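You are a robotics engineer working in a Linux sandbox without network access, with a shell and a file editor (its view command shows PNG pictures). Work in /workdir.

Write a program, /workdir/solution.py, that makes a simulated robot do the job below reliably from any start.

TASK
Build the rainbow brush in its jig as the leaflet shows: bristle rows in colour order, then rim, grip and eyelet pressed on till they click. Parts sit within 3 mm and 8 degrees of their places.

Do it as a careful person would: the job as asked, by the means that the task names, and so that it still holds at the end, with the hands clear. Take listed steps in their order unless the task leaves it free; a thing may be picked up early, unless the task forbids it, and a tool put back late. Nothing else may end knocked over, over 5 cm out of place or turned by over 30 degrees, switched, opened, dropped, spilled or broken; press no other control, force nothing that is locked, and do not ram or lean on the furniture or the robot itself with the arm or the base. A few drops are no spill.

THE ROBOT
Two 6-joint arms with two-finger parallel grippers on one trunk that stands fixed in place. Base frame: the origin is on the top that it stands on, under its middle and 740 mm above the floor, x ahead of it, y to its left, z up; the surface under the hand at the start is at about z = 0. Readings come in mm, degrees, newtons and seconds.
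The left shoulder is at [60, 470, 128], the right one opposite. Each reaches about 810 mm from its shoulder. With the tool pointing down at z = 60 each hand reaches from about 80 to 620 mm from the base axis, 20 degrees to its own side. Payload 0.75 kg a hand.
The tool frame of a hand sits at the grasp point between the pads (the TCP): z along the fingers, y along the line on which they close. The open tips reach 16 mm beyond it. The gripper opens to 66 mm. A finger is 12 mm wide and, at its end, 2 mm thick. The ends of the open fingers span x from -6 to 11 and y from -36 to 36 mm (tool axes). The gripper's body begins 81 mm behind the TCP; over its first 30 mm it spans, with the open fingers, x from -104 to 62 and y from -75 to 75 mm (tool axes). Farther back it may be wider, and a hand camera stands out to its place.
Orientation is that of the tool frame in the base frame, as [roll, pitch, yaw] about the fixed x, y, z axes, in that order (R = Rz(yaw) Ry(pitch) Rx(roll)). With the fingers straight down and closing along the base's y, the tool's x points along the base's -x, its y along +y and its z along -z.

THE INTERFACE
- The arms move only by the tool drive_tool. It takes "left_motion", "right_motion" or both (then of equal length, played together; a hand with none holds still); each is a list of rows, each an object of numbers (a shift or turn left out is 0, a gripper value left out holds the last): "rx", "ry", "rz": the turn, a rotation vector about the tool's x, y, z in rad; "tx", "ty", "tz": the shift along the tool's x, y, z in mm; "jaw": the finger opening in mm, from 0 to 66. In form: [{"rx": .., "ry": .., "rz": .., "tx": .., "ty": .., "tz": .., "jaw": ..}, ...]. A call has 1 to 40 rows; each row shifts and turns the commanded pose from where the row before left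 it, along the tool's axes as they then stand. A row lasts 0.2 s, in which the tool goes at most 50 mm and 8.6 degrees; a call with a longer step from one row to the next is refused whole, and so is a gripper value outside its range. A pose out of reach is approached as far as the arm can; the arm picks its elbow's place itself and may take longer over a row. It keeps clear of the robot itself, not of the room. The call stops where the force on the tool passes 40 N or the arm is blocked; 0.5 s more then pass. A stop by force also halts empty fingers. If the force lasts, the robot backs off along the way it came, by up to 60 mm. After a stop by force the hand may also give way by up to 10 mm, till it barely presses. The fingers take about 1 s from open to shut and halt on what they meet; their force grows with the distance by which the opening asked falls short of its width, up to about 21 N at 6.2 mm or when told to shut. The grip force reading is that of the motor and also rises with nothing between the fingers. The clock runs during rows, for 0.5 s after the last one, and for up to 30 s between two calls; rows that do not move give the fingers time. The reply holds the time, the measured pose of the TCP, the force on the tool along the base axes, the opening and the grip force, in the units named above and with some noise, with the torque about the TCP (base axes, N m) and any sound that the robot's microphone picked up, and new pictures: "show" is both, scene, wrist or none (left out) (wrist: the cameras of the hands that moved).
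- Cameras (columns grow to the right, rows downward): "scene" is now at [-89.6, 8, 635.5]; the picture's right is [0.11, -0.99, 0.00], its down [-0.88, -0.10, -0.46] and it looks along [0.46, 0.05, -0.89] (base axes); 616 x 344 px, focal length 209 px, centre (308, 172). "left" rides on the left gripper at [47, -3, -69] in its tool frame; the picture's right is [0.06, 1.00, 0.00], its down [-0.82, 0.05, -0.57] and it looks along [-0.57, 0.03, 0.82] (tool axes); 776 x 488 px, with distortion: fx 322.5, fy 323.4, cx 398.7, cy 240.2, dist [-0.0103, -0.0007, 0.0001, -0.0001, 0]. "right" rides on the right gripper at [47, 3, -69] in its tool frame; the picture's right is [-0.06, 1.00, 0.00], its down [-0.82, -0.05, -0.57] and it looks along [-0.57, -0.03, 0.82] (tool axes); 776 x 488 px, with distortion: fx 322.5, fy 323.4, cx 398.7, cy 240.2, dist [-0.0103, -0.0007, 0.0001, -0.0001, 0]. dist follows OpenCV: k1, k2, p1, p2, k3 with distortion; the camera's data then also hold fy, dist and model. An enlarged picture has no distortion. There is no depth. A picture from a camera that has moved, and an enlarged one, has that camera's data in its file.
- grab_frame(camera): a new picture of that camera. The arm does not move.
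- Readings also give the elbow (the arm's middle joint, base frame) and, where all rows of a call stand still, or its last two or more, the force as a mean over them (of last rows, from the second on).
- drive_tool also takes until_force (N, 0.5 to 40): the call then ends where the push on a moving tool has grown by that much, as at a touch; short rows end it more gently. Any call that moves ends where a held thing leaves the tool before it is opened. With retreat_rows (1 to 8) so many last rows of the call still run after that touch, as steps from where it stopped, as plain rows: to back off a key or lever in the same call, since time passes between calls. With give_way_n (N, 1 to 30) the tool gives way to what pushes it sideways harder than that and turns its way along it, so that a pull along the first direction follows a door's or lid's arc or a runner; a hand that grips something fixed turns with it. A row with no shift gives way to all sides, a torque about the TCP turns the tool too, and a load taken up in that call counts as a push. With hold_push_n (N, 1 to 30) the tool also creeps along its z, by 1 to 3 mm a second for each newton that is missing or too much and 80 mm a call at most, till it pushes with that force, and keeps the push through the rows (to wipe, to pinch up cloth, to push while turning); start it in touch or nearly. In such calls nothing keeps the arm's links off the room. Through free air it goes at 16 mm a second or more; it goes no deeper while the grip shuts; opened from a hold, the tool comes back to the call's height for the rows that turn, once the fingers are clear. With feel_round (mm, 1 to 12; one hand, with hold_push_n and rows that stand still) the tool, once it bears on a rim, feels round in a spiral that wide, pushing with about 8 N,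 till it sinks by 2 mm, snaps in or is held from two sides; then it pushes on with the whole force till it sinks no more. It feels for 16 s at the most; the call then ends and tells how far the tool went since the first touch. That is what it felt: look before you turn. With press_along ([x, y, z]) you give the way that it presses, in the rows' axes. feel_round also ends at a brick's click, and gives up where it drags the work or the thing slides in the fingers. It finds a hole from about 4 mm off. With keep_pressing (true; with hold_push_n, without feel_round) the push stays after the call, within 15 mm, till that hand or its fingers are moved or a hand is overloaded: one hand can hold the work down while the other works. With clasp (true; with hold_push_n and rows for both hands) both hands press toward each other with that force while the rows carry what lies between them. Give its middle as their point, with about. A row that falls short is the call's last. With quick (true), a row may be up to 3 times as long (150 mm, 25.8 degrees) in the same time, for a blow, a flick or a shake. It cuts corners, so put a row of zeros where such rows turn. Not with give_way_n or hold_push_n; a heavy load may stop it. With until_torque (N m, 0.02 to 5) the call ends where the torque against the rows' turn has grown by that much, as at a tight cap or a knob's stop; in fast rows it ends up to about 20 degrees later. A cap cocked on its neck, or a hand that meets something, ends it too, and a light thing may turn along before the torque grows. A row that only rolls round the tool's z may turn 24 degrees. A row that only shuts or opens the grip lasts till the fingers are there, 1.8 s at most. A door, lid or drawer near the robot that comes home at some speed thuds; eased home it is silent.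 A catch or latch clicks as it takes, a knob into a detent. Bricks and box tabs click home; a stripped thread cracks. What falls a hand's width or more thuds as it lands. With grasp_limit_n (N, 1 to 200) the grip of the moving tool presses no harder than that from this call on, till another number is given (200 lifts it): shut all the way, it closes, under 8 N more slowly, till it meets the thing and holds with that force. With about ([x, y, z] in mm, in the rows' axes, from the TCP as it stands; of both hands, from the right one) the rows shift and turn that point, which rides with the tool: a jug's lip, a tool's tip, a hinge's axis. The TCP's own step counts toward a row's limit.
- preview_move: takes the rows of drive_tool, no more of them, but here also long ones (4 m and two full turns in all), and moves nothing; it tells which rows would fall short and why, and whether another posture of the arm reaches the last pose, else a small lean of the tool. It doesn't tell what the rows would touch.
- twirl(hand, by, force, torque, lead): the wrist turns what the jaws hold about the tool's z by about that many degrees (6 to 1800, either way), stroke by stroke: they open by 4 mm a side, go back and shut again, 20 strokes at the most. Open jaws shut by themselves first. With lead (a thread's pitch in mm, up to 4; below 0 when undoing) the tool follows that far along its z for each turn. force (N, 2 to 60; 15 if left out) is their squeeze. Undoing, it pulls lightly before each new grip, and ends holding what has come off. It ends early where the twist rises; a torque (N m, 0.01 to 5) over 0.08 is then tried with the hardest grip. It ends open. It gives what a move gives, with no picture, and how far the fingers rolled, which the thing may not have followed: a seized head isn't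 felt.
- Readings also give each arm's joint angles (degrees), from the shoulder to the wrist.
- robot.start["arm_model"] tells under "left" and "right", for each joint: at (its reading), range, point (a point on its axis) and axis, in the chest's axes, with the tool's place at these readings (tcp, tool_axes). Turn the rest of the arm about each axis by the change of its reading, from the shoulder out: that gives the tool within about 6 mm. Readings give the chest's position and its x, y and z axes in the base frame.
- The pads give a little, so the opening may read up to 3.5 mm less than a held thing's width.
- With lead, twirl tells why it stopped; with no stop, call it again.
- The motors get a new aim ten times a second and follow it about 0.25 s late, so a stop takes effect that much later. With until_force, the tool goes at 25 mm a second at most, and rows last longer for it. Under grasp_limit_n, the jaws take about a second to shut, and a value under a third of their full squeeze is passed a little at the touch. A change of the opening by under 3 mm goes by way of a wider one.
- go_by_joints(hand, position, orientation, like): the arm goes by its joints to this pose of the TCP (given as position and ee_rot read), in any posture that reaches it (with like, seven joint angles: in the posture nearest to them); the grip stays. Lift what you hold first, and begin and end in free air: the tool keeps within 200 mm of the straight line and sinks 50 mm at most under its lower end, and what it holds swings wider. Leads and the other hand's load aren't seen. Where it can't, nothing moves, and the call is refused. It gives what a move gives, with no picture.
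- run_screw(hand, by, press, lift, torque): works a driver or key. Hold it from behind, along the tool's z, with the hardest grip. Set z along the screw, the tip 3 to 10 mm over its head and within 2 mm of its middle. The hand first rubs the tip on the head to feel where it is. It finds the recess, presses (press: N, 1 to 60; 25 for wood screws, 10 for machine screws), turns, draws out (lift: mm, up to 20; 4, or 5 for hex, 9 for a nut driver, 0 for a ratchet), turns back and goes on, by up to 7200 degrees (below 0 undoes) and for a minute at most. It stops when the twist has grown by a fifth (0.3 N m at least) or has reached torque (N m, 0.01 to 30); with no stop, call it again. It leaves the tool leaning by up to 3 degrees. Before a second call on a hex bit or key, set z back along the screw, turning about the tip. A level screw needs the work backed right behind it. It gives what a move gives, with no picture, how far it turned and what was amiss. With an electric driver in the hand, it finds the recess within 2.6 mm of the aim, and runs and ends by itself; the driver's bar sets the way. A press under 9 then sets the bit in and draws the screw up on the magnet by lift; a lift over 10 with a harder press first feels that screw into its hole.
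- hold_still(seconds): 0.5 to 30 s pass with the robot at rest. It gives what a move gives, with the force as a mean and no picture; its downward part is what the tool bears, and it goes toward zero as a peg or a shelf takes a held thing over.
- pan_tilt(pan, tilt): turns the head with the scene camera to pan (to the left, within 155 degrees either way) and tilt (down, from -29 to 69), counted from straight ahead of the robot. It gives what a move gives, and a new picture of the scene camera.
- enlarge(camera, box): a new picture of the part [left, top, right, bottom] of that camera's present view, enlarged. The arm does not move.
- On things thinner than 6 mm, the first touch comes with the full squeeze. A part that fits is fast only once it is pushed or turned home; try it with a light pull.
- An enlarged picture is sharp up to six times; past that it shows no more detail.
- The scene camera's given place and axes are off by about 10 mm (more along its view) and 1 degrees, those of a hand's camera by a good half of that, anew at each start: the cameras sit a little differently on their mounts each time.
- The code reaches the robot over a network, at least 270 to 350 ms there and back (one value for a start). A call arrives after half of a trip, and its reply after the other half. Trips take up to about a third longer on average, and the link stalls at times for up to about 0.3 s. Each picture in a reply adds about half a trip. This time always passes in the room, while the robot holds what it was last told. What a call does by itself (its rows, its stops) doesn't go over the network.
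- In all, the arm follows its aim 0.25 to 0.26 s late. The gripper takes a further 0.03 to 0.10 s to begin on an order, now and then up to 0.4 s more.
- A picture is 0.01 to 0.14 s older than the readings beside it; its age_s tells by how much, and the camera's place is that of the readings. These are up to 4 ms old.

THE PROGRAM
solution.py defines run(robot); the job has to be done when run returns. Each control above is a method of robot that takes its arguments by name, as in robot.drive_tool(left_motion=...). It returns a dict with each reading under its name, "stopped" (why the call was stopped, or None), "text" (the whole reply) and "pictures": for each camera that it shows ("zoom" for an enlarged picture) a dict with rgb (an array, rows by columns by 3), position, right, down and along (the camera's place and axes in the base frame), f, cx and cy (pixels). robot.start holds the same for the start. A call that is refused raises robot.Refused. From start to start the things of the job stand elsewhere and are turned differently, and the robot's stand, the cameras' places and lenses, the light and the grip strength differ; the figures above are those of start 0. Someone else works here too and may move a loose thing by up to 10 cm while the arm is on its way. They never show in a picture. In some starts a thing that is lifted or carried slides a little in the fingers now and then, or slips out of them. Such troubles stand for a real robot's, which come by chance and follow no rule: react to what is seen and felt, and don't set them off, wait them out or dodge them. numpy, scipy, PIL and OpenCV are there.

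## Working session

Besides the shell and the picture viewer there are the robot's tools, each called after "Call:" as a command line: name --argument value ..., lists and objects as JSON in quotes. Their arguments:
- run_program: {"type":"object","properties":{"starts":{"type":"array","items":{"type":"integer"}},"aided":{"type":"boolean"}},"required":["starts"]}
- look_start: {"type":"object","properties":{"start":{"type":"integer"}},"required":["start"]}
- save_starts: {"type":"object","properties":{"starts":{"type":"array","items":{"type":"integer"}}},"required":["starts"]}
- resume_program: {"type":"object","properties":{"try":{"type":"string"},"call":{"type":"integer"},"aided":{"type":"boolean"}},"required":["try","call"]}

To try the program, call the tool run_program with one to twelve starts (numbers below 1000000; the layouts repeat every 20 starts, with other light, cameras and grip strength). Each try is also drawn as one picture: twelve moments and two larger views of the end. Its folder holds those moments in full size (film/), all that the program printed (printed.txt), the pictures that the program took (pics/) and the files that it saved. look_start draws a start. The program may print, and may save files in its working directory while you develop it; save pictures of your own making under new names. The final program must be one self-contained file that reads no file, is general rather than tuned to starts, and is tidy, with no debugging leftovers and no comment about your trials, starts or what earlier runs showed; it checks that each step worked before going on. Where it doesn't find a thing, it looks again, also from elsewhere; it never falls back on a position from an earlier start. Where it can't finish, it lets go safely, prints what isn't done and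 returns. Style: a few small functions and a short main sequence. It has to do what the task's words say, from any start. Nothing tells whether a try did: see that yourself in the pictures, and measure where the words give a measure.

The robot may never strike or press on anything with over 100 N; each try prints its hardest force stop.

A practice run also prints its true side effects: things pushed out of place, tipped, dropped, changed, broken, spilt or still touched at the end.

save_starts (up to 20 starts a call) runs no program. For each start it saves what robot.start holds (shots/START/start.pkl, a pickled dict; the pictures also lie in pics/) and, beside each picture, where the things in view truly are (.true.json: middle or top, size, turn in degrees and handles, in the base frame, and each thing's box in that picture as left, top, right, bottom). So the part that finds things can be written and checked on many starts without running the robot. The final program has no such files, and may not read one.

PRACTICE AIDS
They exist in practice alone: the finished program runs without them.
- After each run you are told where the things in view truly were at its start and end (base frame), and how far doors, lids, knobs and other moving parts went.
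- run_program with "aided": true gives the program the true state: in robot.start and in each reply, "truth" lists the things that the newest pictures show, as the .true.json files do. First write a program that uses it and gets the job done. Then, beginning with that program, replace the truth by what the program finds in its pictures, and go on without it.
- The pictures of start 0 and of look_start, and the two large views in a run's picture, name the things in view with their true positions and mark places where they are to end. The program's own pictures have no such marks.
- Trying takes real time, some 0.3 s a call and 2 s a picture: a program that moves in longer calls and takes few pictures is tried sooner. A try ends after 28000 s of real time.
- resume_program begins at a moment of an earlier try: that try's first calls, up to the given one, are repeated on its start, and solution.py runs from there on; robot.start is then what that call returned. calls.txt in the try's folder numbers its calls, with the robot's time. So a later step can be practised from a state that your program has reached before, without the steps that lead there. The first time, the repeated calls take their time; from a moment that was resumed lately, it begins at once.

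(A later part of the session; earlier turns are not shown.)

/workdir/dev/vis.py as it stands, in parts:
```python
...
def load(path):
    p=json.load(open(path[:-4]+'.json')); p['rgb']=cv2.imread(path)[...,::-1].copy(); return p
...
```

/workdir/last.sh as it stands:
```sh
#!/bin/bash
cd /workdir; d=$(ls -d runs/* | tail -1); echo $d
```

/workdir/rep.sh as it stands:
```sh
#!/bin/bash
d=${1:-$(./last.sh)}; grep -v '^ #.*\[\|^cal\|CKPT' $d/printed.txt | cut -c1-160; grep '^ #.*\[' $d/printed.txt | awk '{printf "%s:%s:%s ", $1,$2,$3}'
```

```bash
cd /workdir && cat src/c_vision.py src/e_parts.py
```

```text
# ------------------------------------------------------------------ fitting shapes to pictures

class View:
    """An enlarged picture. Poses of things in it are given in the frame of its camera."""

    def __init__(self, picture, balance=1.0):
        self.rgb = cv2.GaussianBlur(picture["rgb"].astype(np.float32), (0, 0), 0.7) * np.float32(balance)
        self.grey = np.sqrt(self.rgb.mean(2) + 5)
        self.f, self.centre = picture["f"], np.array([picture["cx"], picture["cy"]]) - 0.5
        axes = Rotation.from_matrix(np.array([picture[k] for k in ("right", "down", "along")]).T)
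        self.camera = pose(picture["position"], axes.as_rotvec(degrees=True))
        self.hidden = np.zeros(self.grey.shape, np.uint8)

    def project(self, X):
        return X[..., :2] / np.maximum(X[..., 2:], 5) * self.f + self.centre

    def ray(self, uv):
        return np.append((uv - self.centre) / self.f, 1)

    def normals(self, T, points, directions):
        X = apply(T, points)
        uv = self.project(X)
        t = self.project(X + 0.01 * directions @ T[:3, :3].T) - uv
        return uv, t[:, ::-1] * (-1, 1) / (norm(t, axis=1, keepdims=True) + 1e-12)

    def sees(self, uv):
        inside = np.all((uv > 4) & (uv < np.array(self.grey.shape[::-1]) - 5), axis=1)
        return inside & (pixel(self.hidden, uv) == 0)

    def hulls(self, T, solids):
        for solid in solids:
            uv = np.clip(self.project(apply(T, solid)), -9e3, 9e3).astype(np.float32)
            order = cv2.convexHull(uv, returnPoints=False).ravel()
            yield solid[order], uv[order]

    def mask(self, T, solids):
        mask = np.zeros(self.grey.shape, np.uint8)
        for _, uv in self.hulls(T, solids):
            cv2.fillConvexPoly(mask, np.rint(uv * 16).astype(np.int32), 1, cv2.LINE_8, 4)
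        return mask

    def hide(self, T, solids, margin=4):
        self.hidden |= grown(self.mask(T, solids), margin)

    def silhouette(self, T, solids, step=4):
        """Points of the solids that lie on their common outline, with the outline's directions."""
        points, directions = [], []
        for corners, uv in self.hulls(T, solids):
            along = np.r_[0, np.cumsum(norm(np.roll(uv, -1, 0) - uv, axis=1))]
            s = np.arange(step / 2, min(along[-1], 5e3), step)
            k = np.searchsorted(along, s, "right") - 1
            side = np.roll(corners, -1, 0)[k] - corners[k]
            points.append(corners[k] + side * ((s - along[k]) / np.diff(along)[k])[:, None])
            directions.append(-side)
        points, directions, mask = np.vstack(points), np.vstack(directions), self.mask(T, solids)
        uv, n = self.normals(T, points, directions)
        outer = (pixel(mask, uv + 1.6 * n) == 0) & (pixel(mask, uv + 3.5 * n) == 0)
        return points[outer], directions[outer]


def pixel(image, uv):
    u, v = np.rint(uv).astype(int).T
    return image[np.clip(v, 0, image.shape[0] - 1), np.clip(u, 0, image.shape[1] - 1)]


def grown(mask, margin):
    return cv2.dilate(mask, cv2.getStructuringElement(cv2.MORPH_ELLIPSE, (2 * margin + 1,) * 2))


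def profiles(image, uv, n, reach):
    """The image along each normal, from inside to outside."""
    steps = np.arange(-reach, reach + 1)[None, :, None]
    lines = [((uv + k * n[:, ::-1] * (-1, 1))[:, None] + steps * n[:, None]).astype(np.float32) for k in (-1.2, 0, 1.2)]
    return np.mean([cv2.remap(image, line, None, cv2.INTER_LINEAR, borderMode=cv2.BORDER_REPLICATE) for line in lines], 0)


def strongest(steps):
    """For each profile of steps, the place and height of its best peak, near ones preferred."""
    a, b, c = steps[:, :-2], steps[:, 1:-1], steps[:, 2:]
    s = np.arange(b.shape[1]) - b.shape[1] // 2
    score = np.where((b >= a) & (b >= c), np.sqrt(np.maximum(b, 0)), 0) * np.exp(-0.8 * (s / s[-1]) ** 2)
    k = np.arange(len(b)), score.argmax(1)
    offset = s[k[1]] + np.clip((a[k] - c[k]) / np.minimum(2 * (a[k] - 2 * b[k] + c[k]), -1e-6), -0.5, 0.5)
    return offset, np.where(score[k] > 0, b[k], 0)


def grey_steps(view, signs):
    def measure(uv, n, reach):
        p = profiles(view.grey, uv, n, reach + 2)
        steps = p[:, 2:] - p[:, :-2]
        offset, height = strongest(np.where(signs[:, None] == 0, abs(steps), steps * signs[:, None]))
        return offset, np.clip((height - 0.08) / 0.25, 0, 1)
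    return measure


def colour_steps(view, likeness):
    image = np.dstack([view.rgb, likeness])

    def measure(uv, n, reach):
        p = profiles(image, uv, n, reach + 4)
        gate = (0.1 + p[:, :-6, 3]) * (1 - 0.7 * p[:, 6:, 3])
        steps = norm(p[:, 4:-2, :3] - p[:, 2:-4, :3], axis=2)
        offset, height = strongest(steps * cv2.blur(gate, (5, 1)))
        return offset, np.clip((height - 1.5) / 5, 0, 1)
    return measure


def refine(view, T, edges, measure, spread, reaches, expected=None):
    """Moves the pose T till its edges lie on those of the picture.

    spread tells how far each of its six coordinates may be from the expected pose.
    Gives the pose, and the share of the visible edges that the picture confirms."""
    expected, stiffness, share = T if expected is None else expected, 1 / np.square(spread), 0
    for reach in reaches:
        points, directions = edges(T)
        if len(points) < 12:
            return T, 0
        uv, n = view.normals(T, points, directions)
        offset, weight = measure(uv, n, reach)
        goal, seen, scale = uv + offset[:, None] * n, view.sees(uv), max(1, reach / 3)
        for _ in range(4):
            X = apply(T, points)
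            miss = ((goal - view.project(X)) * n).sum(1)
            pull = (view.f / X[:, 2:] * np.c_[n, -(n * X[:, :2]).sum(1) / X[:, 2]]) @ T[:3, :3]
            J = np.c_[pull, np.radians(np.cross(points, pull))]
            w = 0.2 * weight * seen / (scale + miss ** 2 / scale) ** 2
            back = inv(T) @ expected
            x = np.linalg.solve(J.T @ (J * w[:, None]) + np.diag(stiffness),
                                J.T @ (w * miss) + stiffness * np.r_[back[:3, 3], turn_of(back)])
            T = T @ pose(x[:3], x[3:])
        share = (weight * seen * (abs(miss) < 1.2)).sum() / max(seen.sum(), 40)
    return T, share


def best(fits):
    return max(fits, key=lambda fit: fit[1])


def on_plane(view, T, uv, height):
    """Where the ray through a pixel meets the plane z = height of the pose T, in the frame of T."""
    eye, ray = inv(T)[:3, 3], view.ray(uv) @ T[:3, :3]
    return eye + ray * (height - eye[2]) / ray[2]


def shifted(view, T, anchor, shift):
    """The pose, slid in its own xy plane so that the anchor point moves by some pixels."""
    return T @ pose(on_plane(view, T, view.project(apply(T, anchor)) + shift, anchor[2]) - anchor)


def search_edges(view, guesses, edges, signs, reach):
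    """The guess, shifted by up to reach pixels, whose edges meet the most brightness steps."""
    small = cv2.resize(cv2.GaussianBlur(view.grey, (0, 0), 2), None, fx=1 / 3, fy=1 / 3, interpolation=cv2.INTER_AREA)
    gu, gv = (np.pad(cv2.Sobel(small, -1, k, 1 - k) / 8, reach) for k in (1, 0))
    shifts, found = np.arange(-reach // 3, reach // 3 + 1), []
    for T in guesses:
        points, directions = edges(T)
        uv, n = view.normals(T, points, directions)
        seen = view.sees(uv)
        if seen.sum() < 12:
            continue
        u, v = (np.rint((uv[seen] - 1) / 3).astype(int) + reach).T
        at = v[:, None, None] + shifts[:, None], u[:, None, None] + shifts
        sign = np.broadcast_to(signs, seen.shape)[seen, None, None]
        step = gu[at] * n[seen, 0, None, None] + gv[at] * n[seen, 1, None, None]
        _, score, _, peak = cv2.minMaxLoc(np.clip(np.where(sign == 0, abs(step), step * sign), -0.3, 0.3).sum(0))
        found.append((score, shifted(view, T, points[seen].mean(0), 3 * shifts[list(peak)])))
    return max(found, key=lambda f: f[0])[1] if found else guesses[0]


def search_region(view, likeness, guesses, solids, reach):
    """The guesses, each shifted by up to reach pixels to cover the most of a colour; the best first."""
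    def half(image):
        return np.pad(cv2.resize(image.astype(np.float32), None, fx=0.5, fy=0.5, interpolation=cv2.INTER_AREA), reach)

    votes, r, found = half((3 * likeness - 1) * (1 - view.hidden)), reach // 2, []
    for T in guesses:
        mask = half(view.mask(T, solids))
        x, y, w, h = cv2.boundingRect((mask > 0).astype(np.uint8))
        if w:
            scores = cv2.matchTemplate(votes[y - r:y + h + r, x - r:x + w + r], mask[y:y + h, x:x + w], cv2.TM_CCORR)
            _, score, _, peak = cv2.minMaxLoc(scores)
            found.append((score, shifted(view, T, np.vstack(solids).mean(0), 2 * (np.array(peak) - r))))
    return [T for _, T in sorted(found, key=lambda f: -f[0])]


def fit_jig(view, T, reach, spread):
    points, directions, signs = JIG_EDGES
    if reach:
        guesses = [pose((0, 0, dz)) @ T @ flat(0, 0, yaw) for yaw in (-6, -3, 0, 3, 6) for dz in (-12, -6, 0, 6, 12)]
        T = search_edges(view, guesses, lambda _: (points, directions), signs, reach)
    return refine(view, T, lambda _: (points, directions), grey_steps(view, signs), spread, (12, 9, 6, 4, 3, 3))


def fit_fingers(view, T, opening):
    def edges(T):
        points, directions = view.silhouette(T, finger_solids(opening, 50), 3)
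        return points[points[:, 2] > -30], directions[points[:, 2] > -30]

    guesses = [search_edges(view, [pose((0, 0, dz)) @ T], edges, 1, 120) for dz in range(-20, 21, 4)]
    return best(refine(view, guess, edges, grey_steps(view, np.ones(1)), (9, 9, 9, 0.5, 0.5, 0.5), (12, 9, 6, 4, 3, 3))
                for guess in guesses)


def likeness(view, part):
    """How much each pixel has the colour of the part, from 0 to 1."""
    hue, saturation, _ = cv2.split(cv2.cvtColor(view.rgb / 255, cv2.COLOR_RGB2HSV))
    off = abs((hue - part.hue + 180) % 360 - 180)
    return np.clip(2 - off / part.hue_range, 0, 1) * np.clip((saturation - part.saturation) / 0.12, 0, 1)


def fit_part(view, part, guesses, reach, spread):
    like = likeness(view, part)
    fits = [(guesses[0], 0)]
    for T in search_region(view, like, guesses, part.solids, reach)[:6]:
        fits.append(refine(view, T, lambda T: view.silhouette(T, part.solids), colour_steps(view, like), spread, (8, 6, 4, 3, 3)))
        if fits[-1][1] > 0.85:
            break
    return best(fits)


def patches(view, part):
    """Where patches of the part's colour, and of about its size, lie on the table; the likeliest first."""
    mask = ((likeness(view, part) > 0.5) & (view.hidden == 0)).astype(np.uint8)
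    gap = max(3, int(4 * view.f / view.camera[2, 3]))
    _, _, stats, centres = cv2.connectedComponentsWithStats(cv2.morphologyEx(mask, cv2.MORPH_CLOSE, np.ones((gap, gap))))
    found = []
    for area, centre in zip(stats[1:, 4], centres[1:]):
        point = on_plane(view, inv(view.camera), centre, part.size[2] / 2) * (1, 1, 0)
        if area > 15 and (view.camera[:3, :3] @ view.ray(centre))[2] < -0.2 and on_table(point):
            share = area / max(1, view.mask(inv(view.camera) @ pose(point), part.solids).sum())
            if 0.15 < share < 3:
                found.append((abs(np.log(share)), point))
    return [point for _, point in sorted(found, key=lambda f: f[0])]


def on_table(point):
    return -170 < point[0] < 720 and abs(point[1]) < 620

# ------------------------------------------------------------------ the parts

class Part:
    """A part of the brush. Its frame lies in the middle of its underside; the fingers close along its y axis."""

    def __init__(self, name, solids, colour, home, depth, lead, tilt, slack, height, turns=(0, 180), holds=()):
        self.name, self.solids, self.home = name, solids, home
        self.hue, self.hue_range, self.saturation = colour
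        self.size = np.ptp(np.vstack(solids), axis=0)
        self.depth = depth                      # from where it enters its seat down to where it is home
        self.lead = np.array(lead, float)       # the point that enters first
        self.tilt = np.array(tilt, float)       # how it is tilted to enter
        self.slack = np.array([*slack, 0])      # how far from the wall of its seat it is set down
        self.height = height                    # where the fingertips take it
        self.turns = turns                      # the turns about z that leave it the same
        self.holds = holds                      # further places (x, y, turn) to carry it by

    def grasp(self, lean, x=0, y=0, turn=0):
        return flat(x, y, turn, self.height) @ pose(turn=(0, lean, 0)) @ DOWN


def bristle_row(k, colour, hue, hue_range, count, pitch):
    length = SLOT_LENGTHS[k] - 0.8
    return Part(colour + " bristle row", row_solids(length, count, pitch), (hue, hue_range, 0.12 if colour == "purple" else 0.35),
                flat(HEAD + 14 * (k - 3), 0, 0, 15), 9, (4.5, length / 2, 0), (-120 / length, 12, 0), (-1.4, -1.6), 15,
                holds=[(0, 0, 90)])


ROWS = [bristle_row(k, *row) for k, row in enumerate([
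    ("red", 0, 7, 4, 5.33), ("orange", 16, 7, 6, 4.78), ("yellow", 48, 8, 7, 4.42), ("green", 105, 14, 7, 4.45),
    ("teal", 182, 14, 7, 4.42), ("blue", 230, 12, 6, 4.78), ("purple", 268, 12, 4, 5.33)])]
RIM = Part("brush rim", rim_solids(), (327, 14, 0.2), flat(HEAD, 0, 0, 20), 4, (50, 17, 0), (-2, 1.5, 0), (1.2, 1.2), 4.5,
           holds=[(0, 23.3, 0), (0, -23.3, 0), (56.6, 0, 90), (-56.6, 0, 90)])
GRIP = Part("handle grip", [block(60, 15, 11, 2)], (327, 14, 0.2), flat(POCKET, 0, 0, 16), 4, (30, 7.5, 0), (-8, 2.5, 0), (-1.6, -1.4), 7,
            holds=[(20, 0, 0), (-20, 0, 0)])
EYELET = Part("hanging eyelet", eyelet_solids(), (36, 14, 0.25), flat(HOLE, 0, 0, 14), 6, (5, 0, 0), (0, 12, 0), (-1.4, 0), 9.5,
              turns=range(0, 360, 30))
PARTS = ROWS + [RIM, GRIP, EYELET]
```

```bash
cd /workdir && cat src/d_arm.py
```

```text
# ------------------------------------------------------------------ the arms

SHOULDERS = {"left": np.array([60, 470, 128.]), "right": np.array([60, -470, 128.])}
JOINT_AXES = np.eye(3)[[2, 1, 1, 2, 1, 2]]
LINKS = ((0, 0, 0), (0, 0, 0), (60, 0, 300), (0, 0, 300), (0, 0, 0), (0, 0, 0))
LIMITS = np.array([(-165, -95, 41, -70, 15, -168), (165, 67, 170, 70, 120, 168)])
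FRICTION = np.array([0.29, 0.7, 0.55, 0.12, 0.1, 0.22])     # degrees by which a turning joint trails its aim
STIFFNESS = np.array([43, 265, 227, 10.4, 37, 10.4])        # N m per radian
TIPS = pose((0, 0, 16))                 # the fingertips in the tool frame
HAND = 216                              # from the wrist to the fingertips
DOWN = pose(turn=(180, 0, 0))
HAND_BODY = np.array([(x, y, z) for x in np.linspace(-104, 62, 7) for y in np.linspace(-75, 75, 7) for z in (-97, -130, -160)]
                     + [(x, y, -250) for x in (-40, 40) for y in (-40, 40)])


class Trouble(Exception):
    """A step has not worked."""


def forward(side, q):
    """The pose of the fingertips at the joint angles q."""
    T = pose(SHOULDERS[side])
    for link, axis, angle in zip(LINKS, JOINT_AXES, q):
        T = T @ pose(link, axis * angle)
    return T @ pose((0, 0, HAND))


def joints(side, T):
    """The joint angles for a pose of the fingertips; the arm is stretched towards one out of reach."""
    x, y, z = T[:3, 3] - HAND * T[:3, 2] - SHOULDERS[side]
    upper, crank = np.hypot(60, 300), np.arctan2(60, 300)
    bend = np.arccos(np.clip((x * x + y * y + z * z - upper ** 2 - 300 ** 2) / (600 * upper), -1, 1))
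    lift = np.arctan2(np.hypot(x, y), z) - np.arctan2(300 * np.sin(bend), upper + 300 * np.cos(bend)) - crank
    waist, lift, elbow = np.degrees([np.arctan2(y, x), lift, bend + crank])
    M = inv(flat(0, 0, waist) @ pose(turn=(0, lift + elbow, 0))) @ T
    wrist = np.degrees([np.arctan2(M[1, 2], M[0, 2]), np.arccos(M[2, 2]), np.arctan2(M[2, 1], -M[2, 0])])
    return np.r_[waist, lift, elbow, wrist]


def sag(q):
    """How far gravity bends the joints from their aims."""
    upper, fore, hand = np.sin(np.radians([q[1] + 11.3, q[1] + q[2], q[1] + q[2] + q[4]]))
    return np.array([0, 1.1 * upper + 0.56 * fore + 0.18 * hand, 0.56 * fore + 0.13 * hand, 0, 0.2 * hand, 0])


def strain(side, q, force):
    """How far the aims must lie beyond the joints for the fingertips to push with this force."""
    levers = np.array([forward(side, q + step)[:3, 3] - forward(side, q)[:3, 3] for step in np.eye(6)]) / np.radians(1000)
    return np.degrees(levers @ force / STIFFNESS)


def sweep(side, A, B):
    """Poses from A to B along which the joints turn evenly and the height changes evenly, with a soft start and stop."""
    a, b = joints(side, A), joints(side, B)

    def at(share):
        T = forward(side, a + (b - a) * share)
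        return raised(T, A[2, 3] + (B[2, 3] - A[2, 3]) * share - T[2, 3])

    steps = [inv(at(k / 6)) @ at((k + 1) / 6) for k in range(6)]
    n = int(6 * max(max(norm(S[:3, 3]) / 28, norm(turn_of(S)) / 6.5) for S in steps)) + 4
    speed = np.minimum(3, np.minimum(np.arange(n) + 1, n - np.arange(n)))
    return [at(share) for share in np.cumsum(speed) / speed.sum()]


def row_between(A, B):
    """The row of drive_tool that leads from one pose of the fingertips to another, and the pose that it leads to."""
    step = TIPS @ inv(A) @ B @ inv(TIPS)
    shift, turn = step[:3, 3].round(1), np.radians(turn_of(step)).round(4)
    row = dict(zip(("tx", "ty", "tz", "rx", "ry", "rz"), np.r_[shift, turn].tolist()))
    return row, A @ inv(TIPS) @ pose(shift, np.degrees(turn)) @ TIPS


class Arm:
    """One arm. Its poses are those of the fingertips, corrected by what its camera has measured."""

    def __init__(self, robot, side):
        self.robot, self.side, self.reply = robot, side, robot.start
        self.leaflet = None
        self.heard = ""
        self.read_mount = inv(self.reading()) @ View(robot.start["pictures"][side]).camera
        self.mount = self.read_mount    # the camera, seen from the fingertips
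        self.offsets = np.zeros(6)      # true joint angles less their readings
        self.balance = np.ones(3)       # white balance of the camera
        self.aim = None                 # the pose last commanded
        self.jig = None                 # the jig, as this arm has seen it

    def value(self, name):
        return self.reply[self.side + "_" + name]

    def reading(self):
        turn = Rotation.from_euler("xyz", self.value("ee_rot"), degrees=True).as_rotvec(degrees=True)
        return pose(self.value("position"), turn) @ TIPS

    def corrected(self, reading):
        return forward(self.side, joints(self.side, reading) + self.offsets)

    def where(self):
        return self.corrected(self.reading())

    def aim_for(self, T, lead=0):
        q = joints(self.side, T) - self.offsets
        return forward(self.side, q - sag(q) + lead)

    def room(self, T):
        """How far the body of the hand stays from the leaflet and the table."""
        points = apply(T, HAND_BODY)
        u, v, z = abs(apply(inv(self.leaflet), points)).T
        return min(np.max([u - 210, 0.94 * (v - 96 * (1 - z / 265)), z - 265], 0).min(), points[:, 2].min())

    def reaches(self, T):
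        q = joints(self.side, T) - self.offsets
        return np.all(q > LIMITS[0]) and np.all(q < LIMITS[1]) and self.room(T) > 15

    def clears_robot(self, poses):
        rows, aim = [], self.aim
        for T in poses[::-(len(poses) // 40 + 1)][::-1]:
            row, aim = row_between(aim, self.aim_for(T))
            rows.append(row)
        return "fall short" not in self.robot.preview_move(**{self.side + "_motion": rows})["text"]

    def drawn_in(self, T, radius):
        """The pose, brought to this distance from the shoulder."""
        out = (T[:3, 3] - SHOULDERS[self.side]) * (1, 1, 0)
        return pose(out * (radius / norm(out) - 1)) @ T

    def route(self, goal, height):
        """A free path to a pose: up to the given height, across, and down. None if there is none."""
        start = self.where()
        A, B = (raised(T, max(0, height - T[2, 3])) for T in (start, goal))
        if not (self.reaches(goal) and self.clears_robot([B, goal])):
            return None
        for radius in (None, 400, 320, 240):
            stops = [A, B] if radius is None else [A, self.drawn_in(A, radius), self.drawn_in(B, radius), B]
            path = between(start, A, 15) + sum((sweep(self.side, *leg) for leg in zip(stops, stops[1:])), [])
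            path += between(B, goal, 12)
            if min(map(self.room, path)) > min(14, self.room(start) - 2) and self.clears_robot(path):
                return path
        return None

    def go(self, goals, height=65, **options):
        """Goes to the first of the poses to which there is a free path, and tells which that is."""
        for k, goal in enumerate(goals):
            path = self.route(goal, height)
            if path:
                self.follow(path, **options)
                return k
        raise Trouble("no free path for the %s arm" % self.side)

    def swing(self, T):
        """Goes by the joints, through free air. After this the commanded pose is known exactly."""
        aim = self.aim_for(T)
        tool = aim @ inv(TIPS)
        self.reply = self.robot.go_by_joints(
            hand=self.side, position=tool[:3, 3].tolist(),
            orientation=Rotation.from_matrix(tool[:3, :3]).as_euler("xyz", degrees=True).tolist())
        self.aim = aim

    def drive(self, aims, jaw=None, **options):
        """Commands one row for each of these poses."""
        rows = []
        for goal in aims:
            for aim in between(self.aim, goal, 45, 8.3):
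                row, self.aim = row_between(self.aim, aim)
                rows.append(row)
        if jaw is not None:
            rows[0]["jaw"] = float(jaw)
        for k in range(0, len(rows), 40):
            self.reply = self.robot.drive_tool(**{self.side + "_motion": rows[k:k + 40]}, **options)
            self.heard += self.reply.get("heard") or ""
            if self.reply["stopped"]:
                raise Trouble(self.reply["stopped"])

    def follow(self, poses, forces=None, rest=2, **options):
        """Goes through the poses, with each joint's aim ahead of it by its friction and by the force to push with."""
        aims, last = [], joints(self.side, self.where())
        for k, T in enumerate(poses):
            q = joints(self.side, T)
            lead = FRICTION * np.clip((q - last) / 0.05, -1, 1)
            aims.append(self.aim_for(T, lead if forces is None else lead + strain(self.side, q, forces[k])))
            last = q
        self.drive(aims + aims[-1:] * rest, **options)

    def move(self, T, step=10, **options):
        self.follow(between(self.where(), T, step, 4), **options)

    def rise(self, dz, **options):
        self.move(raised(self.where(), dz), **options)

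    def grip(self, opening):
        self.drive([self.aim], opening)

    def park(self):
        out = np.sign(SHOULDERS[self.side][1])
        parked = flat(233, 570 * out, 180 + 30 * out, 300) @ DOWN
        if norm(self.where()[:3, 3] - parked[:3, 3]) > 40:
            self.go([parked], 120) if self.aim is not None else self.swing(parked)

    def look(self, box=(104, 0, 676, 360)):
        """An enlarged picture of the hand camera, with the fingers marked as hiding things."""
        view = View(self.robot.enlarge(camera=self.side, box=list(box))["pictures"]["zoom"], self.balance)
        view.reading = view.camera @ inv(self.read_mount)
        view.camera = self.corrected(view.reading) @ self.mount
        view.hide(inv(self.mount), finger_solids(self.value("opening"), 60))
        return view

    def facing(self, point, yaw, distance, lean=0):
        """The pose from which the camera looks at a point."""
        T = flat(0, 0, yaw) @ DOWN @ pose(turn=(0, lean, 0))
        return pose(point - apply(T @ self.mount, (0, -0.15 * distance, distance))) @ T
```

```bash
cd /workdir && cat src/g_work.py
```

```text
# ------------------------------------------------------------------ measuring an arm against the jig

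def solve_arm(arm, sights, mount, mount_spread):
    """Finds the joint offsets, the camera's mount and the jig's place that agree best with all sights of the jig."""
    def model(x):
        return mount @ pose(x[6:9], x[9:12]), arm.jig @ flat(*x[12:])

    def misses(x):
        camera, jig = model(x)
        out = [x / np.r_[1, 1, 1, 3, 3, 3, [mount_spread] * 3, 0.5, 0.5, 0.5, 20, 20, 3]]
        for q, T in sights:
            E, centre = inv(jig) @ forward(arm.side, q + x[:6]) @ camera @ T, apply(inv(T), (0, 0, 150))
            out += [(apply(E, centre) - centre) / 0.6, turn_of(E) / 0.25]
        return np.concatenate(out)

    x = least_squares(misses, np.zeros(15), loss="soft_l1").x
    arm.offsets, (arm.mount, arm.jig) = x[:6], model(x)
    print("cal", x, abs(misses(x)[15:]).max())  # DEBUG


def jig_viewpoints(arm, used):
    """Poses from which the arm sees the jig, those most unlike the used ones first."""
    poses = [arm.facing(apply(arm.jig, (x, 0, 22)), yaw, distance, lean) for x in (-70, -10, 54)
             for yaw in range(90, 271, 20) for distance in (160, 190) for lean in (-25, 0, 12)]
    poses = [T for T in poses if T[2, 3] > 70 and arm.reaches(T) and arm.room(T) > 45]
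    angles = np.array([joints(arm.side, T) for T in poses + used]) * (2, 1, 1, 2, 2, 0.4)
    new, old = angles[:len(poses)], angles[len(poses):]
    rank = -norm(new[:, None] - old, axis=2).min(1) if used else norm(new - new.mean(0), axis=1)
    return [poses[k] for k in np.argsort(rank)]


def calibrate(arm, jig):
    arm.jig, views, sights, used = jig, [], [], []
    while len(sights) < 5:
        if len(views) == 12:
            raise Trouble("the %s camera does not find the jig" % arm.side)
        poses = jig_viewpoints(arm, used)
        used.append(poses[arm.go(poses, 100, jaw=66)])
        views.append(arm.look())
        T, share = fit_jig(views[-1], inv(views[-1].camera) @ arm.jig, 60 if len(sights) > 2 else 150, (20, 20, 20, 5, 5, 5))
        if share > 0.65:
            sights.append((joints(arm.side, views[-1].reading), T))
            solve_arm(arm, sights, arm.read_mount, 5)
    views[0].grey, views[0].hidden[:] = np.max([view.grey for view in views], 0), 0
    fingers, share = fit_fingers(views[0], inv(arm.read_mount), arm.value("opening"))
    solve_arm(arm, sights, inv(fingers) if share > 0.6 else arm.mount, 0.2)


# ------------------------------------------------------------------ handling the parts

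def see_standing(arm, part, guess, reach, yaws):
    """The pose of a part that stands on the table near the guess."""
    view = arm.look()
    guesses = [inv(view.camera) @ guess @ flat(0, 0, yaw) for yaw in yaws]
    T, share = fit_part(view, part, guesses, reach, (5, 5, 5, 0.5, 0.5, 5))
    if share < 0.5:
        raise Trouble("the %s is not where it was" % part.name)
    return level(view.camera @ T)


def see_held(arm, view, part, held):
    """The pose of a held part, seen from the fingertips."""
    T, share = fit_part(view, part, [inv(arm.mount) @ held], 16, (3, 3, 3, 3, 3, 3))
    if share < 0.5:
        raise Trouble("the %s is not in the fingers as it should be" % part.name)
    return arm.mount @ T


def see_jig(arm, view, fitted):
    for part in fitted:
        view.hide(inv(view.camera) @ arm.jig @ part.home, part.solids, 8)
    T, share = fit_jig(view, inv(view.camera) @ arm.jig, 0, (3, 3, 3, 2, 2, 2))
    if share < 0.6:
        T, share = fit_jig(view, inv(view.camera) @ arm.jig, 30, (3, 3, 3, 2, 2, 2))
    if share < 0.5:
        raise Trouble("the brush is not seen in its jig")
    arm.jig = view.camera @ T


def pick(arm, part, place, grasp):
    """Takes a part from above it. Gives its pose seen from the fingertips."""
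    for _ in range(4):
        place = see_standing(arm, part, place, 60, range(-12, 13, 4))
        if norm((arm.where() - place @ grasp)[:2, 3]) < 2.5 and (arm.where() - place @ grasp)[2, 3] < 24:
            break
        arm.move(raised(place @ grasp, 18))
    arm.move(place @ grasp, 6)
    held = inv(arm.where()) @ place
    arm.grip(0)
    if arm.value("opening") < 3:
        raise Trouble("the fingers have missed the " + part.name)
    return pose((0, -(held @ grasp)[1, 3], 0)) @ held


def entering(part, home, offset, tilt=1):
    """The pose of a part whose leading point lies at this offset from the mouth of its seat."""
    return home @ pose(part.lead + (0, 0, part.depth) + offset, part.tilt * tilt) @ pose(-part.lead)


def fitting_ways(arm, part, jig):
    """The (home, grasp) pairs with which this arm can fit the part, best first."""
    ways = []
    for lean in (8, 0, 16, 24):
        for turn in (0,) if part in ROWS else part.turns:
            home, grasp = part.home @ flat(0, 0, turn), part.grasp(lean)
            poses = [jig @ home @ grasp] + [entering(part, jig @ home, (0, 0, dz)) @ grasp for dz in (0, 28)]
            if all(arm.reaches(T) for T in poses):
                ways.append((abs(joints(arm.side, poses[0])[5]) // 100, len(ways), home, grasp))
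    return [way[2:] for way in sorted(ways)]


def find(arm, part, point):
    """Looks for a part around a point, from up to three sides. Gives its pose, or None."""
    waist = joints(arm.side, pose(point) @ DOWN)[0]
    poses = [arm.facing(point, waist + 180 + roll, distance, lean) for distance, lean in ((200, 0), (200, -20), (230, 15))
             for roll in (0, 60, -60, 120, -120, 160, -160)]
    for _ in range(3):
        poses = poses[arm.go(poses, jaw=66) + 1:]
        view = arm.look((35, 0, 741, 444))
        fits = [fit_part(view, part, [inv(view.camera) @ flat(*spot[:2], yaw) for yaw in range(0, 180, 10)], 30, (9, 9, 3, 0.5, 0.5, 9))
                for spot in patches(view, part)[:3]]
        if fits and best(fits)[1] > 0.5:
            return level(view.camera @ best(fits)[0])
    return None


def take(arm, part, place, grasps):
    """Takes a part with the first of the grasps that the arm can get to. Gives that grasp's number and the part's pose in the hand."""
    for k, grasp in enumerate(grasps):
        turned = [place @ flat(0, 0, turn) for turn in part.turns]
        for T in sorted(turned, key=lambda T: abs(joints(arm.side, T @ grasp)[5])):
            if arm.reaches(T @ grasp) and arm.clears_robot([raised(T @ grasp, 30), raised(T @ grasp, -4)]):
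                path = arm.route(raised(T @ grasp, 24), 65)
                if path:
                    arm.follow(path)
                    return k, pick(arm, part, T, grasp)
    return None


def carry_height(part, held):
    return 52 - apply(DOWN @ held, np.vstack(part.solids))[:, 2].min()


def look_at_work(arm, part, held, fitted):
    view = arm.look()
    held = see_held(arm, view, part, held)
    view.hide(inv(arm.mount) @ held, part.solids)
    see_jig(arm, view, fitted)
    return held


def put_in(arm, part, home, held, fitted):
    """Sets the leading edge of the held part into its seat, pushes it to the wall, and levels it on the way down."""
    def hand(offset, dz, tilt=1):
        return entering(part, arm.jig @ home, offset + np.array([0, 0, dz]), tilt) @ inv(held)

    def lead():
        return apply(inv(arm.jig @ home) @ arm.where() @ held, part.lead) - part.lead - (0, 0, part.depth)

    arm.go([hand(part.slack, 26)], carry_height(part, held))
    for dz in (26, 5, 3, 3):
        if dz < 26:
            arm.move(hand(part.slack, dz), 6)
        held = look_at_work(arm, part, held, fitted)
        print("  hover", lead() - part.slack, turn_of(inv(arm.jig @ home) @ arm.where() @ held) - part.tilt, "held", tv(DOWN @ held))  # DEBUG
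        if dz < 26 and norm((lead() - part.slack)[:2]) < 1.5:
            break
    push = -(arm.jig @ home)[:3, :3] @ np.sign(part.slack)
    arm.heard = ""
    arm.move(hand(part.slack, -1.5), 3)
    print("  dip", lead(), arm.value("force"))  # DEBUG
    arm.follow([hand(part.slack / 2, -2.5), hand(0, -3), hand(0, -4)], [push * 1, push * 1.8, push * 1.8])
    print("  push", lead(), arm.value("force"))  # DEBUG
    steps = np.linspace(0, 1, 5)[1:]
    arm.follow([hand(0, -4 - (part.depth - 3) * s, 1 - s) for s in steps], [push * 1.8 * (1 - s) for s in steps])
    print("  level", lead(), arm.value("force"), arm.heard, tr(part.name, "brush body"))  # DEBUG
    return held, lead()[2] < 2 - part.depth


def let_go(arm):
    arm.move(arm.where())
    arm.grip(min(66, arm.value("opening") + 14))
    arm.rise(30)


def free_spots(part, bench):
    """Clear places on the table, those near the way from the part to the jig first."""
    spots, radius = [], norm(part.size[:2]) / 2
    for x in range(110, 500, 20):
        for y in range(-300, 301, 20):
            gaps = [norm(np.maximum(abs(apply(inv(bench.jig), (x, y, 0))[:2]) - (140, 46), 0)), np.hypot(x, y) - 90]
            gaps += [norm(point[:2] - (x, y)) - norm(other.size[:2]) / 2 - 10 for other, point in bench.points.items() if other is not part]
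            if min(gaps) > radius + 25:
                spots.append(np.array([x, y, 0]))
    return sorted(spots, key=lambda spot: norm(spot - bench.points[part]) + 1.5 * norm(spot - bench.jig[:3, 3]))


def set_down_nearer(arm, part, place, bench, fitter):
    """Carries a part to a free spot from which the fitting arm can take it."""
    grasps = [part.grasp(lean, *hold) for lean in (0, 12, -12, 24, -24) for hold in [(0, 0, 0), *part.holds]]
    taken = take(arm, part, place, grasps)
    if taken is None:
        return False
    held, grasp = taken[1], fitting_ways(fitter, part, bench.jig)[0][1]
    goals = [flat(*spot[:2], yaw, place[2, 3]) for spot in free_spots(part, bench) for yaw in range(0, 360, 30)]
    goals = (T for T in goals if arm.reaches(raised(T, 50) @ inv(held))
             and all(fitter.reaches(T @ flat(x, y, 0, 50) @ grasp) for x in (-20, 20) for y in (-20, 20)))
    goals = [T for T, _ in zip(goals, range(12))]
    goal = goals[arm.go([raised(T, 10) @ inv(held) for T in goals], carry_height(part, held))]
    held = see_held(arm, arm.look(), part, held)
    arm.move(raised(goal, -1) @ inv(held), 4)
    let_go(arm)
    bench.points[part] = goal[:3, 3]
    return True


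def install(part, bench):
    point = bench.points[part]
    fitters = [arm for arm in bench.arms if fitting_ways(arm, part, bench.jig)]
    fitters.sort(key=lambda arm: norm(point - SHOULDERS[arm.side]))
    nearest = min(bench.arms, key=lambda arm: norm(point - SHOULDERS[arm.side]))
    arm = fitters[0] if norm((point - SHOULDERS[fitters[0].side])[:2]) < 570 else nearest
    bench.call(arm)
    place = find(arm, part, point)
    if place is None:
        raise Trouble("the %s is not found" % part.name)
    bench.points[part] = place[:3, 3]
    ways = fitting_ways(arm, part, arm.jig)
    taken = take(arm, part, place, [grasp for _, grasp in ways])
    if taken is None:
        set_down_nearer(arm, part, place, bench, fitters[0])
        return False
    home, held = ways[taken[0]][0], taken[1]
    for _ in range(6):
        held, entered = put_in(arm, part, home, held, bench.fitted)
        if entered:
            break
        print("  MISS", part.name)  # DEBUG
        arm.rise(20)
    let_go(arm)
    print("DONE", part.name, ncall(), tr(part.name, "brush body"))  # DEBUG
    return True
```

```bash
cd /workdir && cat dev/dbg.py dev/x_common.py dev/e17.py dev/e18.py dev/lib.py dev/sv.py
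```

```text
import pickle, base64, sys, time
LOG=[]
def strip(r):
    r=dict(r)
    if 'pictures' in r: r['pictures']={k:{a:b for a,b in v.items() if a!='rgb'} for k,v in r['pictures'].items()}
    return r
def heard(r): return [l for l in r['text'].split('\n') if not l.startswith(('left_','right_','time_s','chest','head','right joints','left joints'))]
class Rec:
    def __init__(s, robot): s.r=robot; s.start=robot.start; s.Refused=robot.Refused; LOG.append(('start',{},strip(robot.start)))
    def __getattr__(s,n):
        f=getattr(s.r,n)
        def g(**k):
            r=f(**k); LOG.append((n,k,strip(r)))
            if n in('drive_tool','go_by_joints','hold_still') and (r['stopped'] or 'sound' in r or 'heard' in r['text']): print('  #%d'%ncall(),r['stopped'],heard(r))
            return r
        return g
BASE=[0]
def ncall(): return BASE[0]+len(LOG)-1
def ckpt(tag,**objs):
    class P(pickle.Pickler):
        def persistent_id(s,o):
            if isinstance(o,Rec): return 'robot'
            if isinstance(o,np.ndarray) and o.size>20000: return 'big'
            if type(o).__name__=='Part': return o.name
            if isinstance(o,type) and o.__name__ in('Arm','Bench','Job'): return 'class '+o.__name__
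    P(open('ck_%s.pkl'%tag,'wb'),protocol=1).dump((ncall(),objs)); print('CKPT',tag,ncall())
def restore(robot):
    import io
    class U(pickle.Unpickler):
        def persistent_load(s,p): return robot if p=='robot' else None if p=='big' else globals()[p[6:]] if p.startswith('class ') else [q for q in PARTS if q.name==p][0]
    BASE[0],d=U(io.BytesIO(base64.b64decode(STATE))).load()
    return d
def tv(T): return np.r_[T[:3,3],turn_of(T)].round(1)
def show(a,tag=''):
    print(tag,'#%d'%ncall(),'t',a.reply['time_s'],'tips',a.where()[:3,3].round(1),'F',a.value('force'),'o',a.value('opening'),a.value('gripper_force'),a.reply['stopped'] or '',heard(a.reply))
def save(view,name,*items):
    im=np.clip(view.rgb[...,::-1],0,255).astype(np.uint8).copy()
    for T,P in items:
        if isinstance(P,list): P=view.silhouette(T,P)[0]
        if not len(P): continue
        uv=view.project(apply(T,P))
        for (u,v),s in zip(uv,view.sees(uv)):
            if s: cv2.circle(im,(int(u*16),int(v*16)),10,(0,255,255),-1,cv2.LINE_AA,4)
    cv2.imwrite('o%03d_%s.jpg'%(ncall(),name),im)
def truth(name):
    for n,k,r in LOG[::-1]:
        for t in r.get('truth') or []:
            if t['name']==name: return t
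def tr(*names): return [(t['centre'],t['yaw'],t['tilt']) if t else None for t in map(truth,names)]
def tpose(t): return flat(t['centre'][0],t['centre'][1],t['yaw'])
def run(robot):
    np.set_printoptions(suppress=True,linewidth=200,precision=2)
    try: main(Rec(robot))
    finally: pickle.dump(LOG,open('log.pkl','wb'))
P={p.name.split()[0 if 'row' in p.name else 1]:p for p in PARTS}
_fp,_fj,_ff=fit_part,fit_jig,fit_fingers
def fit_part(v,p,*a,**k):
    T,sh=_fp(v,p,*a,**k); save(v,'p',(T,p.solids)); print(' #%d'%ncall(),p.name.split()[0],'%.2f'%sh,tv(v.camera@T)); return T,sh
def fit_jig(v,*a,**k):
    T,sh=_fj(v,*a,**k); save(v,'j',(T,JIG_EDGES[0])); print(' #%d'%ncall(),'jig %.2f'%sh,tv(v.camera@T)); return T,sh
def fit_fingers(v,G,o):
    T,sh=_ff(v,G,o); print(' fingers %.2f'%sh,tv(inv(G)@T)); return T,sh
def lead_at(arm,p,home,H): return apply(inv(home)@arm.where()@H,p.lead)-p.lead-(0,0,p.depth)
def setup(robot,sides=('left','right')):
    A={s:Arm(robot,s) for s in ('left','right')}; jig=tpose(truth('brush body')); t=truth('leaflet')
    for a in A.values(): a.leaflet=tpose(t) if t else flat(700,0,-90); a.park()
    for s in sides[::1]:
        calibrate(A[s],jig)
        if s!=sides[-1]: A[s].park()
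    return A['left'],A['right'],jig
def fetch(arm,p,jig):
    W=pose(arm.jig[:3,3]-jig[:3,3])@tpose(truth(p.name))
    opts=[(h,G,W@flat(0,0,t)) for h,G in fitting_ways(arm,p,arm.jig) for t in p.turns]
    opts=[o for o in opts if arm.reaches(o[2]@o[1]) and arm.clears_robot([o[2]@o[1]])]
    h,G,W=opts[arm.go([raised(W@G,35) for h,G,W in opts],jaw=66)]
    H=pick(arm,p,W,G); show(arm,'shut')
    return h,H
def both(arm,p,h,H,done=()):
    v=arm.look(np.clip(170 / p.size.max(), 1.3, 2)); H=see_held(arm,v,p,H); v.hide(inv(arm.mount)@H,p.solids); see_jig(arm,v,done)
    print('  held',tv(DOWN@H),'lead',lead_at(arm,p,arm.jig@h,H),'turn',turn_of(inv(arm.jig@h)@arm.where()@H)); return H
class Bench:
    def __init__(s,robot):
        s.arms=[Arm(robot,'right'),Arm(robot,'left')]; s.fitted=[]
        for a in s.arms: a.park()
        robot.pan_tilt(pan=0,tilt=64)
        s.jig=tpose(truth('brush body')); s.points={p:tpose(truth(p.name))[:3,3] for p in PARTS if truth(p.name)}
        for a in s.arms: a.leaflet=tpose(truth('leaflet'))
    def call(s,arm):
        for a in s.arms:
            if a is not arm: a.park()
        if arm.jig is None: calibrate(arm,s.jig)
        arm.swing(arm.where())
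def build(b):
    for p in PARTS:
        if p in b.fitted: continue
        print('==',p.name,ncall()); ckpt(p.name.split()[0 if p in ROWS else 1],b=b)
        for _ in range(3):
            if install(p,b): break
        b.fitted.append(p); del b.points[p]
    for a in b.arms: a.park()
def main(robot): build(restore(robot)['b'] if 'STATE' in globals() else Bench(robot))
def main(robot):
    A=[Arm(robot,'right'),Arm(robot,'left')]
    for a in A: a.park()
    robot.pan_tilt(pan=0,tilt=64)
    for r in range(3):
        for c in range(3): robot.enlarge(camera='scene',box=[c*205,r*114,c*205+206,r*114+115])
import glob,pickle,json,os,sys
exec(''.join(open(f).read() for f in sorted(glob.glob('/workdir/src/[a-g]_*.py'))))
exec(open('/workdir/dev/dbg.py').read())
np.set_printoptions(suppress=True,linewidth=200,precision=2)
def pic(path):
    j=json.load(open(path[:-4]+'.json')); j['rgb']=cv2.imread(path)[...,::-1]; return j
def zooms(d):
    """call number -> picture file"""
    L=pickle.load(open(d+'/log.pkl','rb')); calls=[i for i,(n,k,r) in enumerate(L) if n=='enlarge']
    return dict(zip(calls,sorted(glob.glob(d+'/pics/*zoom.png')))),L
exec(open('/workdir/dev/lib.py').read())
def stitched(tiles):
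    first=tiles[0]; h,w=first['rgb'].shape[:2]
    rgb=np.zeros((3*h,3*w,3),np.uint8)
    for t in tiles:
        k=first['f']/t['f']; M=np.array([[k,0,first['cx']-k*t['cx']],[0,k,first['cy']-k*t['cy']]])
        cv2.warpAffine(np.ascontiguousarray(t['rgb']),M,rgb.shape[1::-1],rgb,borderMode=cv2.BORDER_TRANSPARENT)
    return dict(first,rgb=rgb)
def scene(S):
    d=glob.glob('/workdir/runs/0[23]*_start%d'%S)[0]
    return stitched([pic(f) for f in sorted(glob.glob(d+'/pics/*zoom.png'))[:9]])
def things(S):
    d=glob.glob('/workdir/runs/0[23]*_start%d'%S)[0]; T={}
    for t in json.load(open('/workdir/shots/%d/pics/000_scene.true.json'%(S%20)))['things']: T[t['name']]=t
    for n,k,r in pickle.load(open(d+'/log.pkl','rb')):
        for t in r.get('truth') or []: T[t['name']]=t
    return T
if __name__=='__main__':
    ims=[cv2.resize(scene(S)['rgb'][...,::-1],None,fx=.42,fy=.42,interpolation=cv2.INTER_AREA) for S in (100,102,105,107)]
    cv2.imwrite('v/m.png',np.vstack([np.hstack(ims[:2]),np.hstack(ims[2:])]))
    print([round(scene(S)['f']) for S in range(100,110)])
```

```bash
cd /workdir && ls runs | tail -30 && ls runs/027_start1 | head -80 && ./rep.sh runs/027_start1 | tail -40; cat mont.py; python3 -c "
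import json
d=json.load(open('shots/1/pics/000_scene.true.json'))
print(d.keys())
for t in d['things']: print(t)
"
```

```text
010_start0
011_start0
012_start0
013_start0
014_start0
015_start0
016_start0
017_start0
018_start0
018_start20
019_start0
020_start0
021_start0
022_start0
023_start1
024_start1
025_start1
026_start1
027_start1
028_start1
029_start100
029_start101
029_start102
029_start103
029_start104
029_start105
029_start106
029_start107
029_start108
029_start109
calls.txt
ck_grip.pkl
ck_purple.pkl
ck_rim.pkl
film
film.png
log.pkl
o278_p.jpg
o283_p.jpg
o285_p.jpg
o292_p.jpg
o301_p.jpg
o306_p.jpg
o312_j.jpg
o312_p.jpg
o314_j.jpg
o314_p.jpg
o316_j.jpg
o316_p.jpg
o318_j.jpg
o318_p.jpg
o320_j.jpg
o320_p.jpg
o331_p.jpg
o336_p.jpg
o342_j.jpg
o342_p.jpg
o344_j.jpg
o344_p.jpg
o346_j.jpg
o346_p.jpg
o360_p.jpg
o365_p.jpg
o371_j.jpg
o371_p.jpg
o373_j.jpg
o373_p.jpg
o375_j.jpg
o375_p.jpg
o377_j.jpg
o377_p.jpg
o379_j.jpg
o379_p.jpg
o387_j.jpg
o387_p.jpg
o389_j.jpg
o389_p.jpg
o391_j.jpg
o391_p.jpg
o393_j.jpg
o393_p.jpg
o395_j.jpg
o395_p.jpg
o403_j.jpg
o403_p.jpg
o405_j.jpg
o405_p.jpg
o407_j.jpg
o407_p.jpg
o409_j.jpg
o409_p.jpg
o411_j.jpg
o411_p.jpg
pics
printed.txt
solution.py
  hover [-4.15 -1.54  7.45] [-0.03  0.7   0.41] held [ 0.5 -0.1 -5.6  0.2 -7.5  0.1]
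  hover [ 3.23 -0.5   7.57] [-0.02  0.64  0.18] held [ 0.6 -0.1 -5.5  0.4 -7.5  0.1]
  hover [-2.73 -1.81  8.19] [-0.32  0.28  0.3 ] held [ 0.5 -0.1 -5.5  0.4 -7.5  0.2]
  dip [-3.84 -3.26  7.64] [0.9, -1.0, 1.6]
  push [-0.82 -0.76  2.77] [3.9, -4.5, 7.3]
  level [-0.73 -1.16  4.92] [-8.0, 11.9, 4.5]  [([370.0, -56.0, 30.0], -90.0, 10), ([370.0, -87.0, 16.0], -90.0, 0)]
  MISS handle grip
  hover [-5.85 -0.9  21.72] [-0.63  3.16 -0.14] held [-3.1 -0.1 -6.6  0.5 -3.9  0.2]
  hover [-3.65 -1.92  8.71] [-1.28  1.53  1.32] held [-0.7 -0.6 -6.9 -0.6 -2.9  1.2]
  hover [-3.48  0.57  6.49] [-0.36  3.87 -0.99] held [-2.4 -0.4 -5.7 -0.8  0.9  0.4]
  hover [-5.27 -0.13  6.64] [-0.06  0.59  0.21] held [-2.5 -0.4 -5.7 -1.   1.2  0.3]
  hover [1.39 0.41 1.77] [ 0.66 -0.6   0.03] held [-2.3 -0.3 -5.4 -0.3  0.7  0.3]
  dip [-0.36 -1.41 -2.46] [4.6, -8.6, -0.4]
  push [ 0.28  0.27 -3.01] [7.1, -10.5, 5.0]
  level [ 4.33  3.48 -0.68] [2.2, -4.8, 5.1]  [([366.0, -37.0, 25.0], -90.0, 0), ([369.0, -86.0, 16.0], -90.0, 0)]
  MISS handle grip
Traceback (most recent call last):
  File "solution.py", line 916, in run
    try: main(Rec(robot))
         ~~~~^^^^^^^^^^^^
  File "solution.py", line 965, in main
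    def main(robot): build(restore(robot)['b'] if 'STATE' in globals() else Bench(robot))
                     ~~~~~^^^^^^^^^^^^^^^^^^^^^^^^^^^^^^^^^^^^^^^^^^^^^^^^^^^^^^^^^^^^^^^
  File "solution.py", line 962, in build
    if install(p,b): break
       ~~~~~~~^^^^^
  File "solution.py", line 855, in install
    held, entered = put_in(arm, part, home, held, bench.fitted)
                    ~~~~~~^^^^^^^^^^^^^^^^^^^^^^^^^^^^^^^^^^^^^
  File "solution.py", line 780, in put_in
    arm.go([hand(part.slack, 26)], carry_height(part, held))
    ~~~~~~^^^^^^^^^^^^^^^^^^^^^^^^^^^^^^^^^^^^^^^^^^^^^^^^^^
  File "solution.py", line 513, in go
    raise Trouble("no free path for the %s arm" % self.side)
<run_path>.Trouble: no free path for the left arm
#278:purple:1.00 #283:purple:0.81 #285:purple:1.00 #292:purple:1.00 #301:purple:0.91 #306:purple:0.89 #312:purple:0.80 #312:jig:0.74 #314:purple:0.88 #314:jig:0.65 #316:purple:0.84 #316:jig:0.70 #318:purple:0.84 #318:jig:0.70 #320:purple:0.82 #320:jig:0.70 #331:brush:0.78 #336:brush:0.89 #342:brush:0.65 #342:jig:0.75 #344:brush:0.61 #344:jig:0.84 #346:brush:0.61 #346:jig:0.81 #360:handle:0.56 #360:handle:0.10 #365:handle:0.91 #371:handle:0.86 #371:jig:0.55 #371:jig:0.96 #373:handle:0.88 #373:jig:0.87 #375:handle:0.72 #375:jig:0.86 #377:handle:0.90 #377:jig:0.93 #379:handle:0.74 #379:jig:0.82 #387:handle:0.87 #387:jig:0.82 #389:handle:0.83 #389:jig:0.87 #391:handle:0.87 #391:jig:0.84 #393:handle:0.86 #393:jig:0.85 #395:handle:0.85 #395:jig:0.76 #403:handle:0.56 #403:jig:0.77 #405:handle:0.69 #405:jig:0.85 #407:handle:0.82 #407:jig:0.87 #409:handle:0.77 #409:jig:0.81 #411:handle:0.91 #411:jig:0.86 import sys,cv2,numpy as np
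def mont(ims,cols,out,scale=1.0):
    ims=[cv2.imread(i) if isinstance(i,str) else i for i in ims]
    h=max(i.shape[0] for i in ims); w=max(i.shape[1] for i in ims)
    ims=[cv2.copyMakeBorder(i,0,h-i.shape[0],0,w-i.shape[1],cv2.BORDER_CONSTANT) for i in ims]
    while len(ims)%cols: ims.append(ims[0]*0)
    im=np.vstack([np.hstack(ims[i:i+cols]) for i in range(0,len(ims),cols)])
    if scale!=1: im=cv2.resize(im,None,fx=scale,fy=scale,interpolation=cv2.INTER_AREA if scale<1 else cv2.INTER_CUBIC)
    cv2.imwrite(out,im)
if __name__=='__main__':
    mont(sys.argv[4:],int(sys.argv[2]),sys.argv[1],float(sys.argv[3]))
dict_keys(['time_s', 'things'])
{'name': 'red bristle row', 'centre': [142.0, -16.0, 14.0], 'size': [9.0, 29.0, 28.0], 'yaw': -159.0, 'tilt': 0, 'foot_top_z': [0.0, 28.0], 'box': [298, 182, 309, 191]}
{'name': 'orange bristle row', 'centre': [278.0, -386.0, 14.0], 'size': [9.0, 37.0, 28.0], 'yaw': 141.0, 'tilt': 0, 'foot_top_z': [0.0, 28.0], 'box': [415, 124, 429, 135]}
{'name': 'yellow bristle row', 'centre': [433.0, 186.0, 14.0], 'size': [9.0, 42.0, 28.0], 'yaw': -65.0, 'tilt': 0, 'foot_top_z': [0.0, 28.0], 'box': [225, 101, 234, 115]}
{'name': 'green bristle row', 'centre': [545.0, -475.0, 14.0], 'size': [9.0, 44.0, 28.0], 'yaw': 103.0, 'tilt': 0, 'foot_top_z': [0.0, 28.0], 'box': [418, 56, 429, 69]}
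{'name': 'teal bristle row', 'centre': [494.0, 190.0, 14.0], 'size': [9.0, 42.0, 28.0], 'yaw': 161.0, 'tilt': 0, 'foot_top_z': [0.0, 28.0], 'box': [222, 88, 236, 97]}
{'name': 'blue bristle row', 'centre': [418.0, -352.0, 14.0], 'size': [9.0, 37.0, 28.0], 'yaw': -70.0, 'tilt': 0, 'foot_top_z': [0.0, 28.0], 'box': [394, 87, 403, 101]}
{'name': 'purple bristle row', 'centre': [515.0, -24.0, 14.0], 'size': [9.0, 29.0, 28.0], 'yaw': 62.0, 'tilt': 0, 'foot_top_z': [0.0, 28.0], 'box': [291, 75, 296, 87]}
{'name': 'brush rim', 'centre': [224.0, -104.0, 5.0], 'size': [124.0, 58.0, 9.0], 'yaw': 94.0, 'tilt': 0, 'foot_top_z': [0.0, 9.0], 'box': [310, 146, 353, 168]}
{'name': 'handle grip', 'centre': [190.0, 115.0, 6.0], 'size': [60.0, 15.0, 11.0], 'yaw': -13.0, 'tilt': 0, 'foot_top_z': [0.0, 11.0], 'box': [250, 166, 260, 187]}
{'name': 'hanging eyelet', 'centre': [456.0, -161.0, 7.0], 'size': [18.0, 18.0, 14.0], 'yaw': -96.0, 'tilt': 0, 'foot_top_z': [0.0, 14.0]}
{'name': 'brush body', 'centre': [370.0, -86.0, 16.0], 'size': [232.0, 58.0, 16.0], 'yaw': -90.0, 'tilt': 0, 'foot_top_z': [8.0, 24.0], 'box': [280, 103, 356, 123]}
{'name': 'eyelet stand', 'centre': [335.0, -400.0, 5.0], 'size': [36.0, 36.0, 10.0], 'yaw': -90.0, 'tilt': 0, 'foot_top_z': [0.0, 10.0], 'box': [413, 109, 428, 121]}
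{'name': 'leaflet', 'centre': [663.0, 29.0, 133.0], 'size': [420.0, 193.0, 265.0], 'yaw': -91.0, 'tilt': 0, 'foot_top_z': [0.0, 265.0], 'box': [193, 0, 338, 79]}
```

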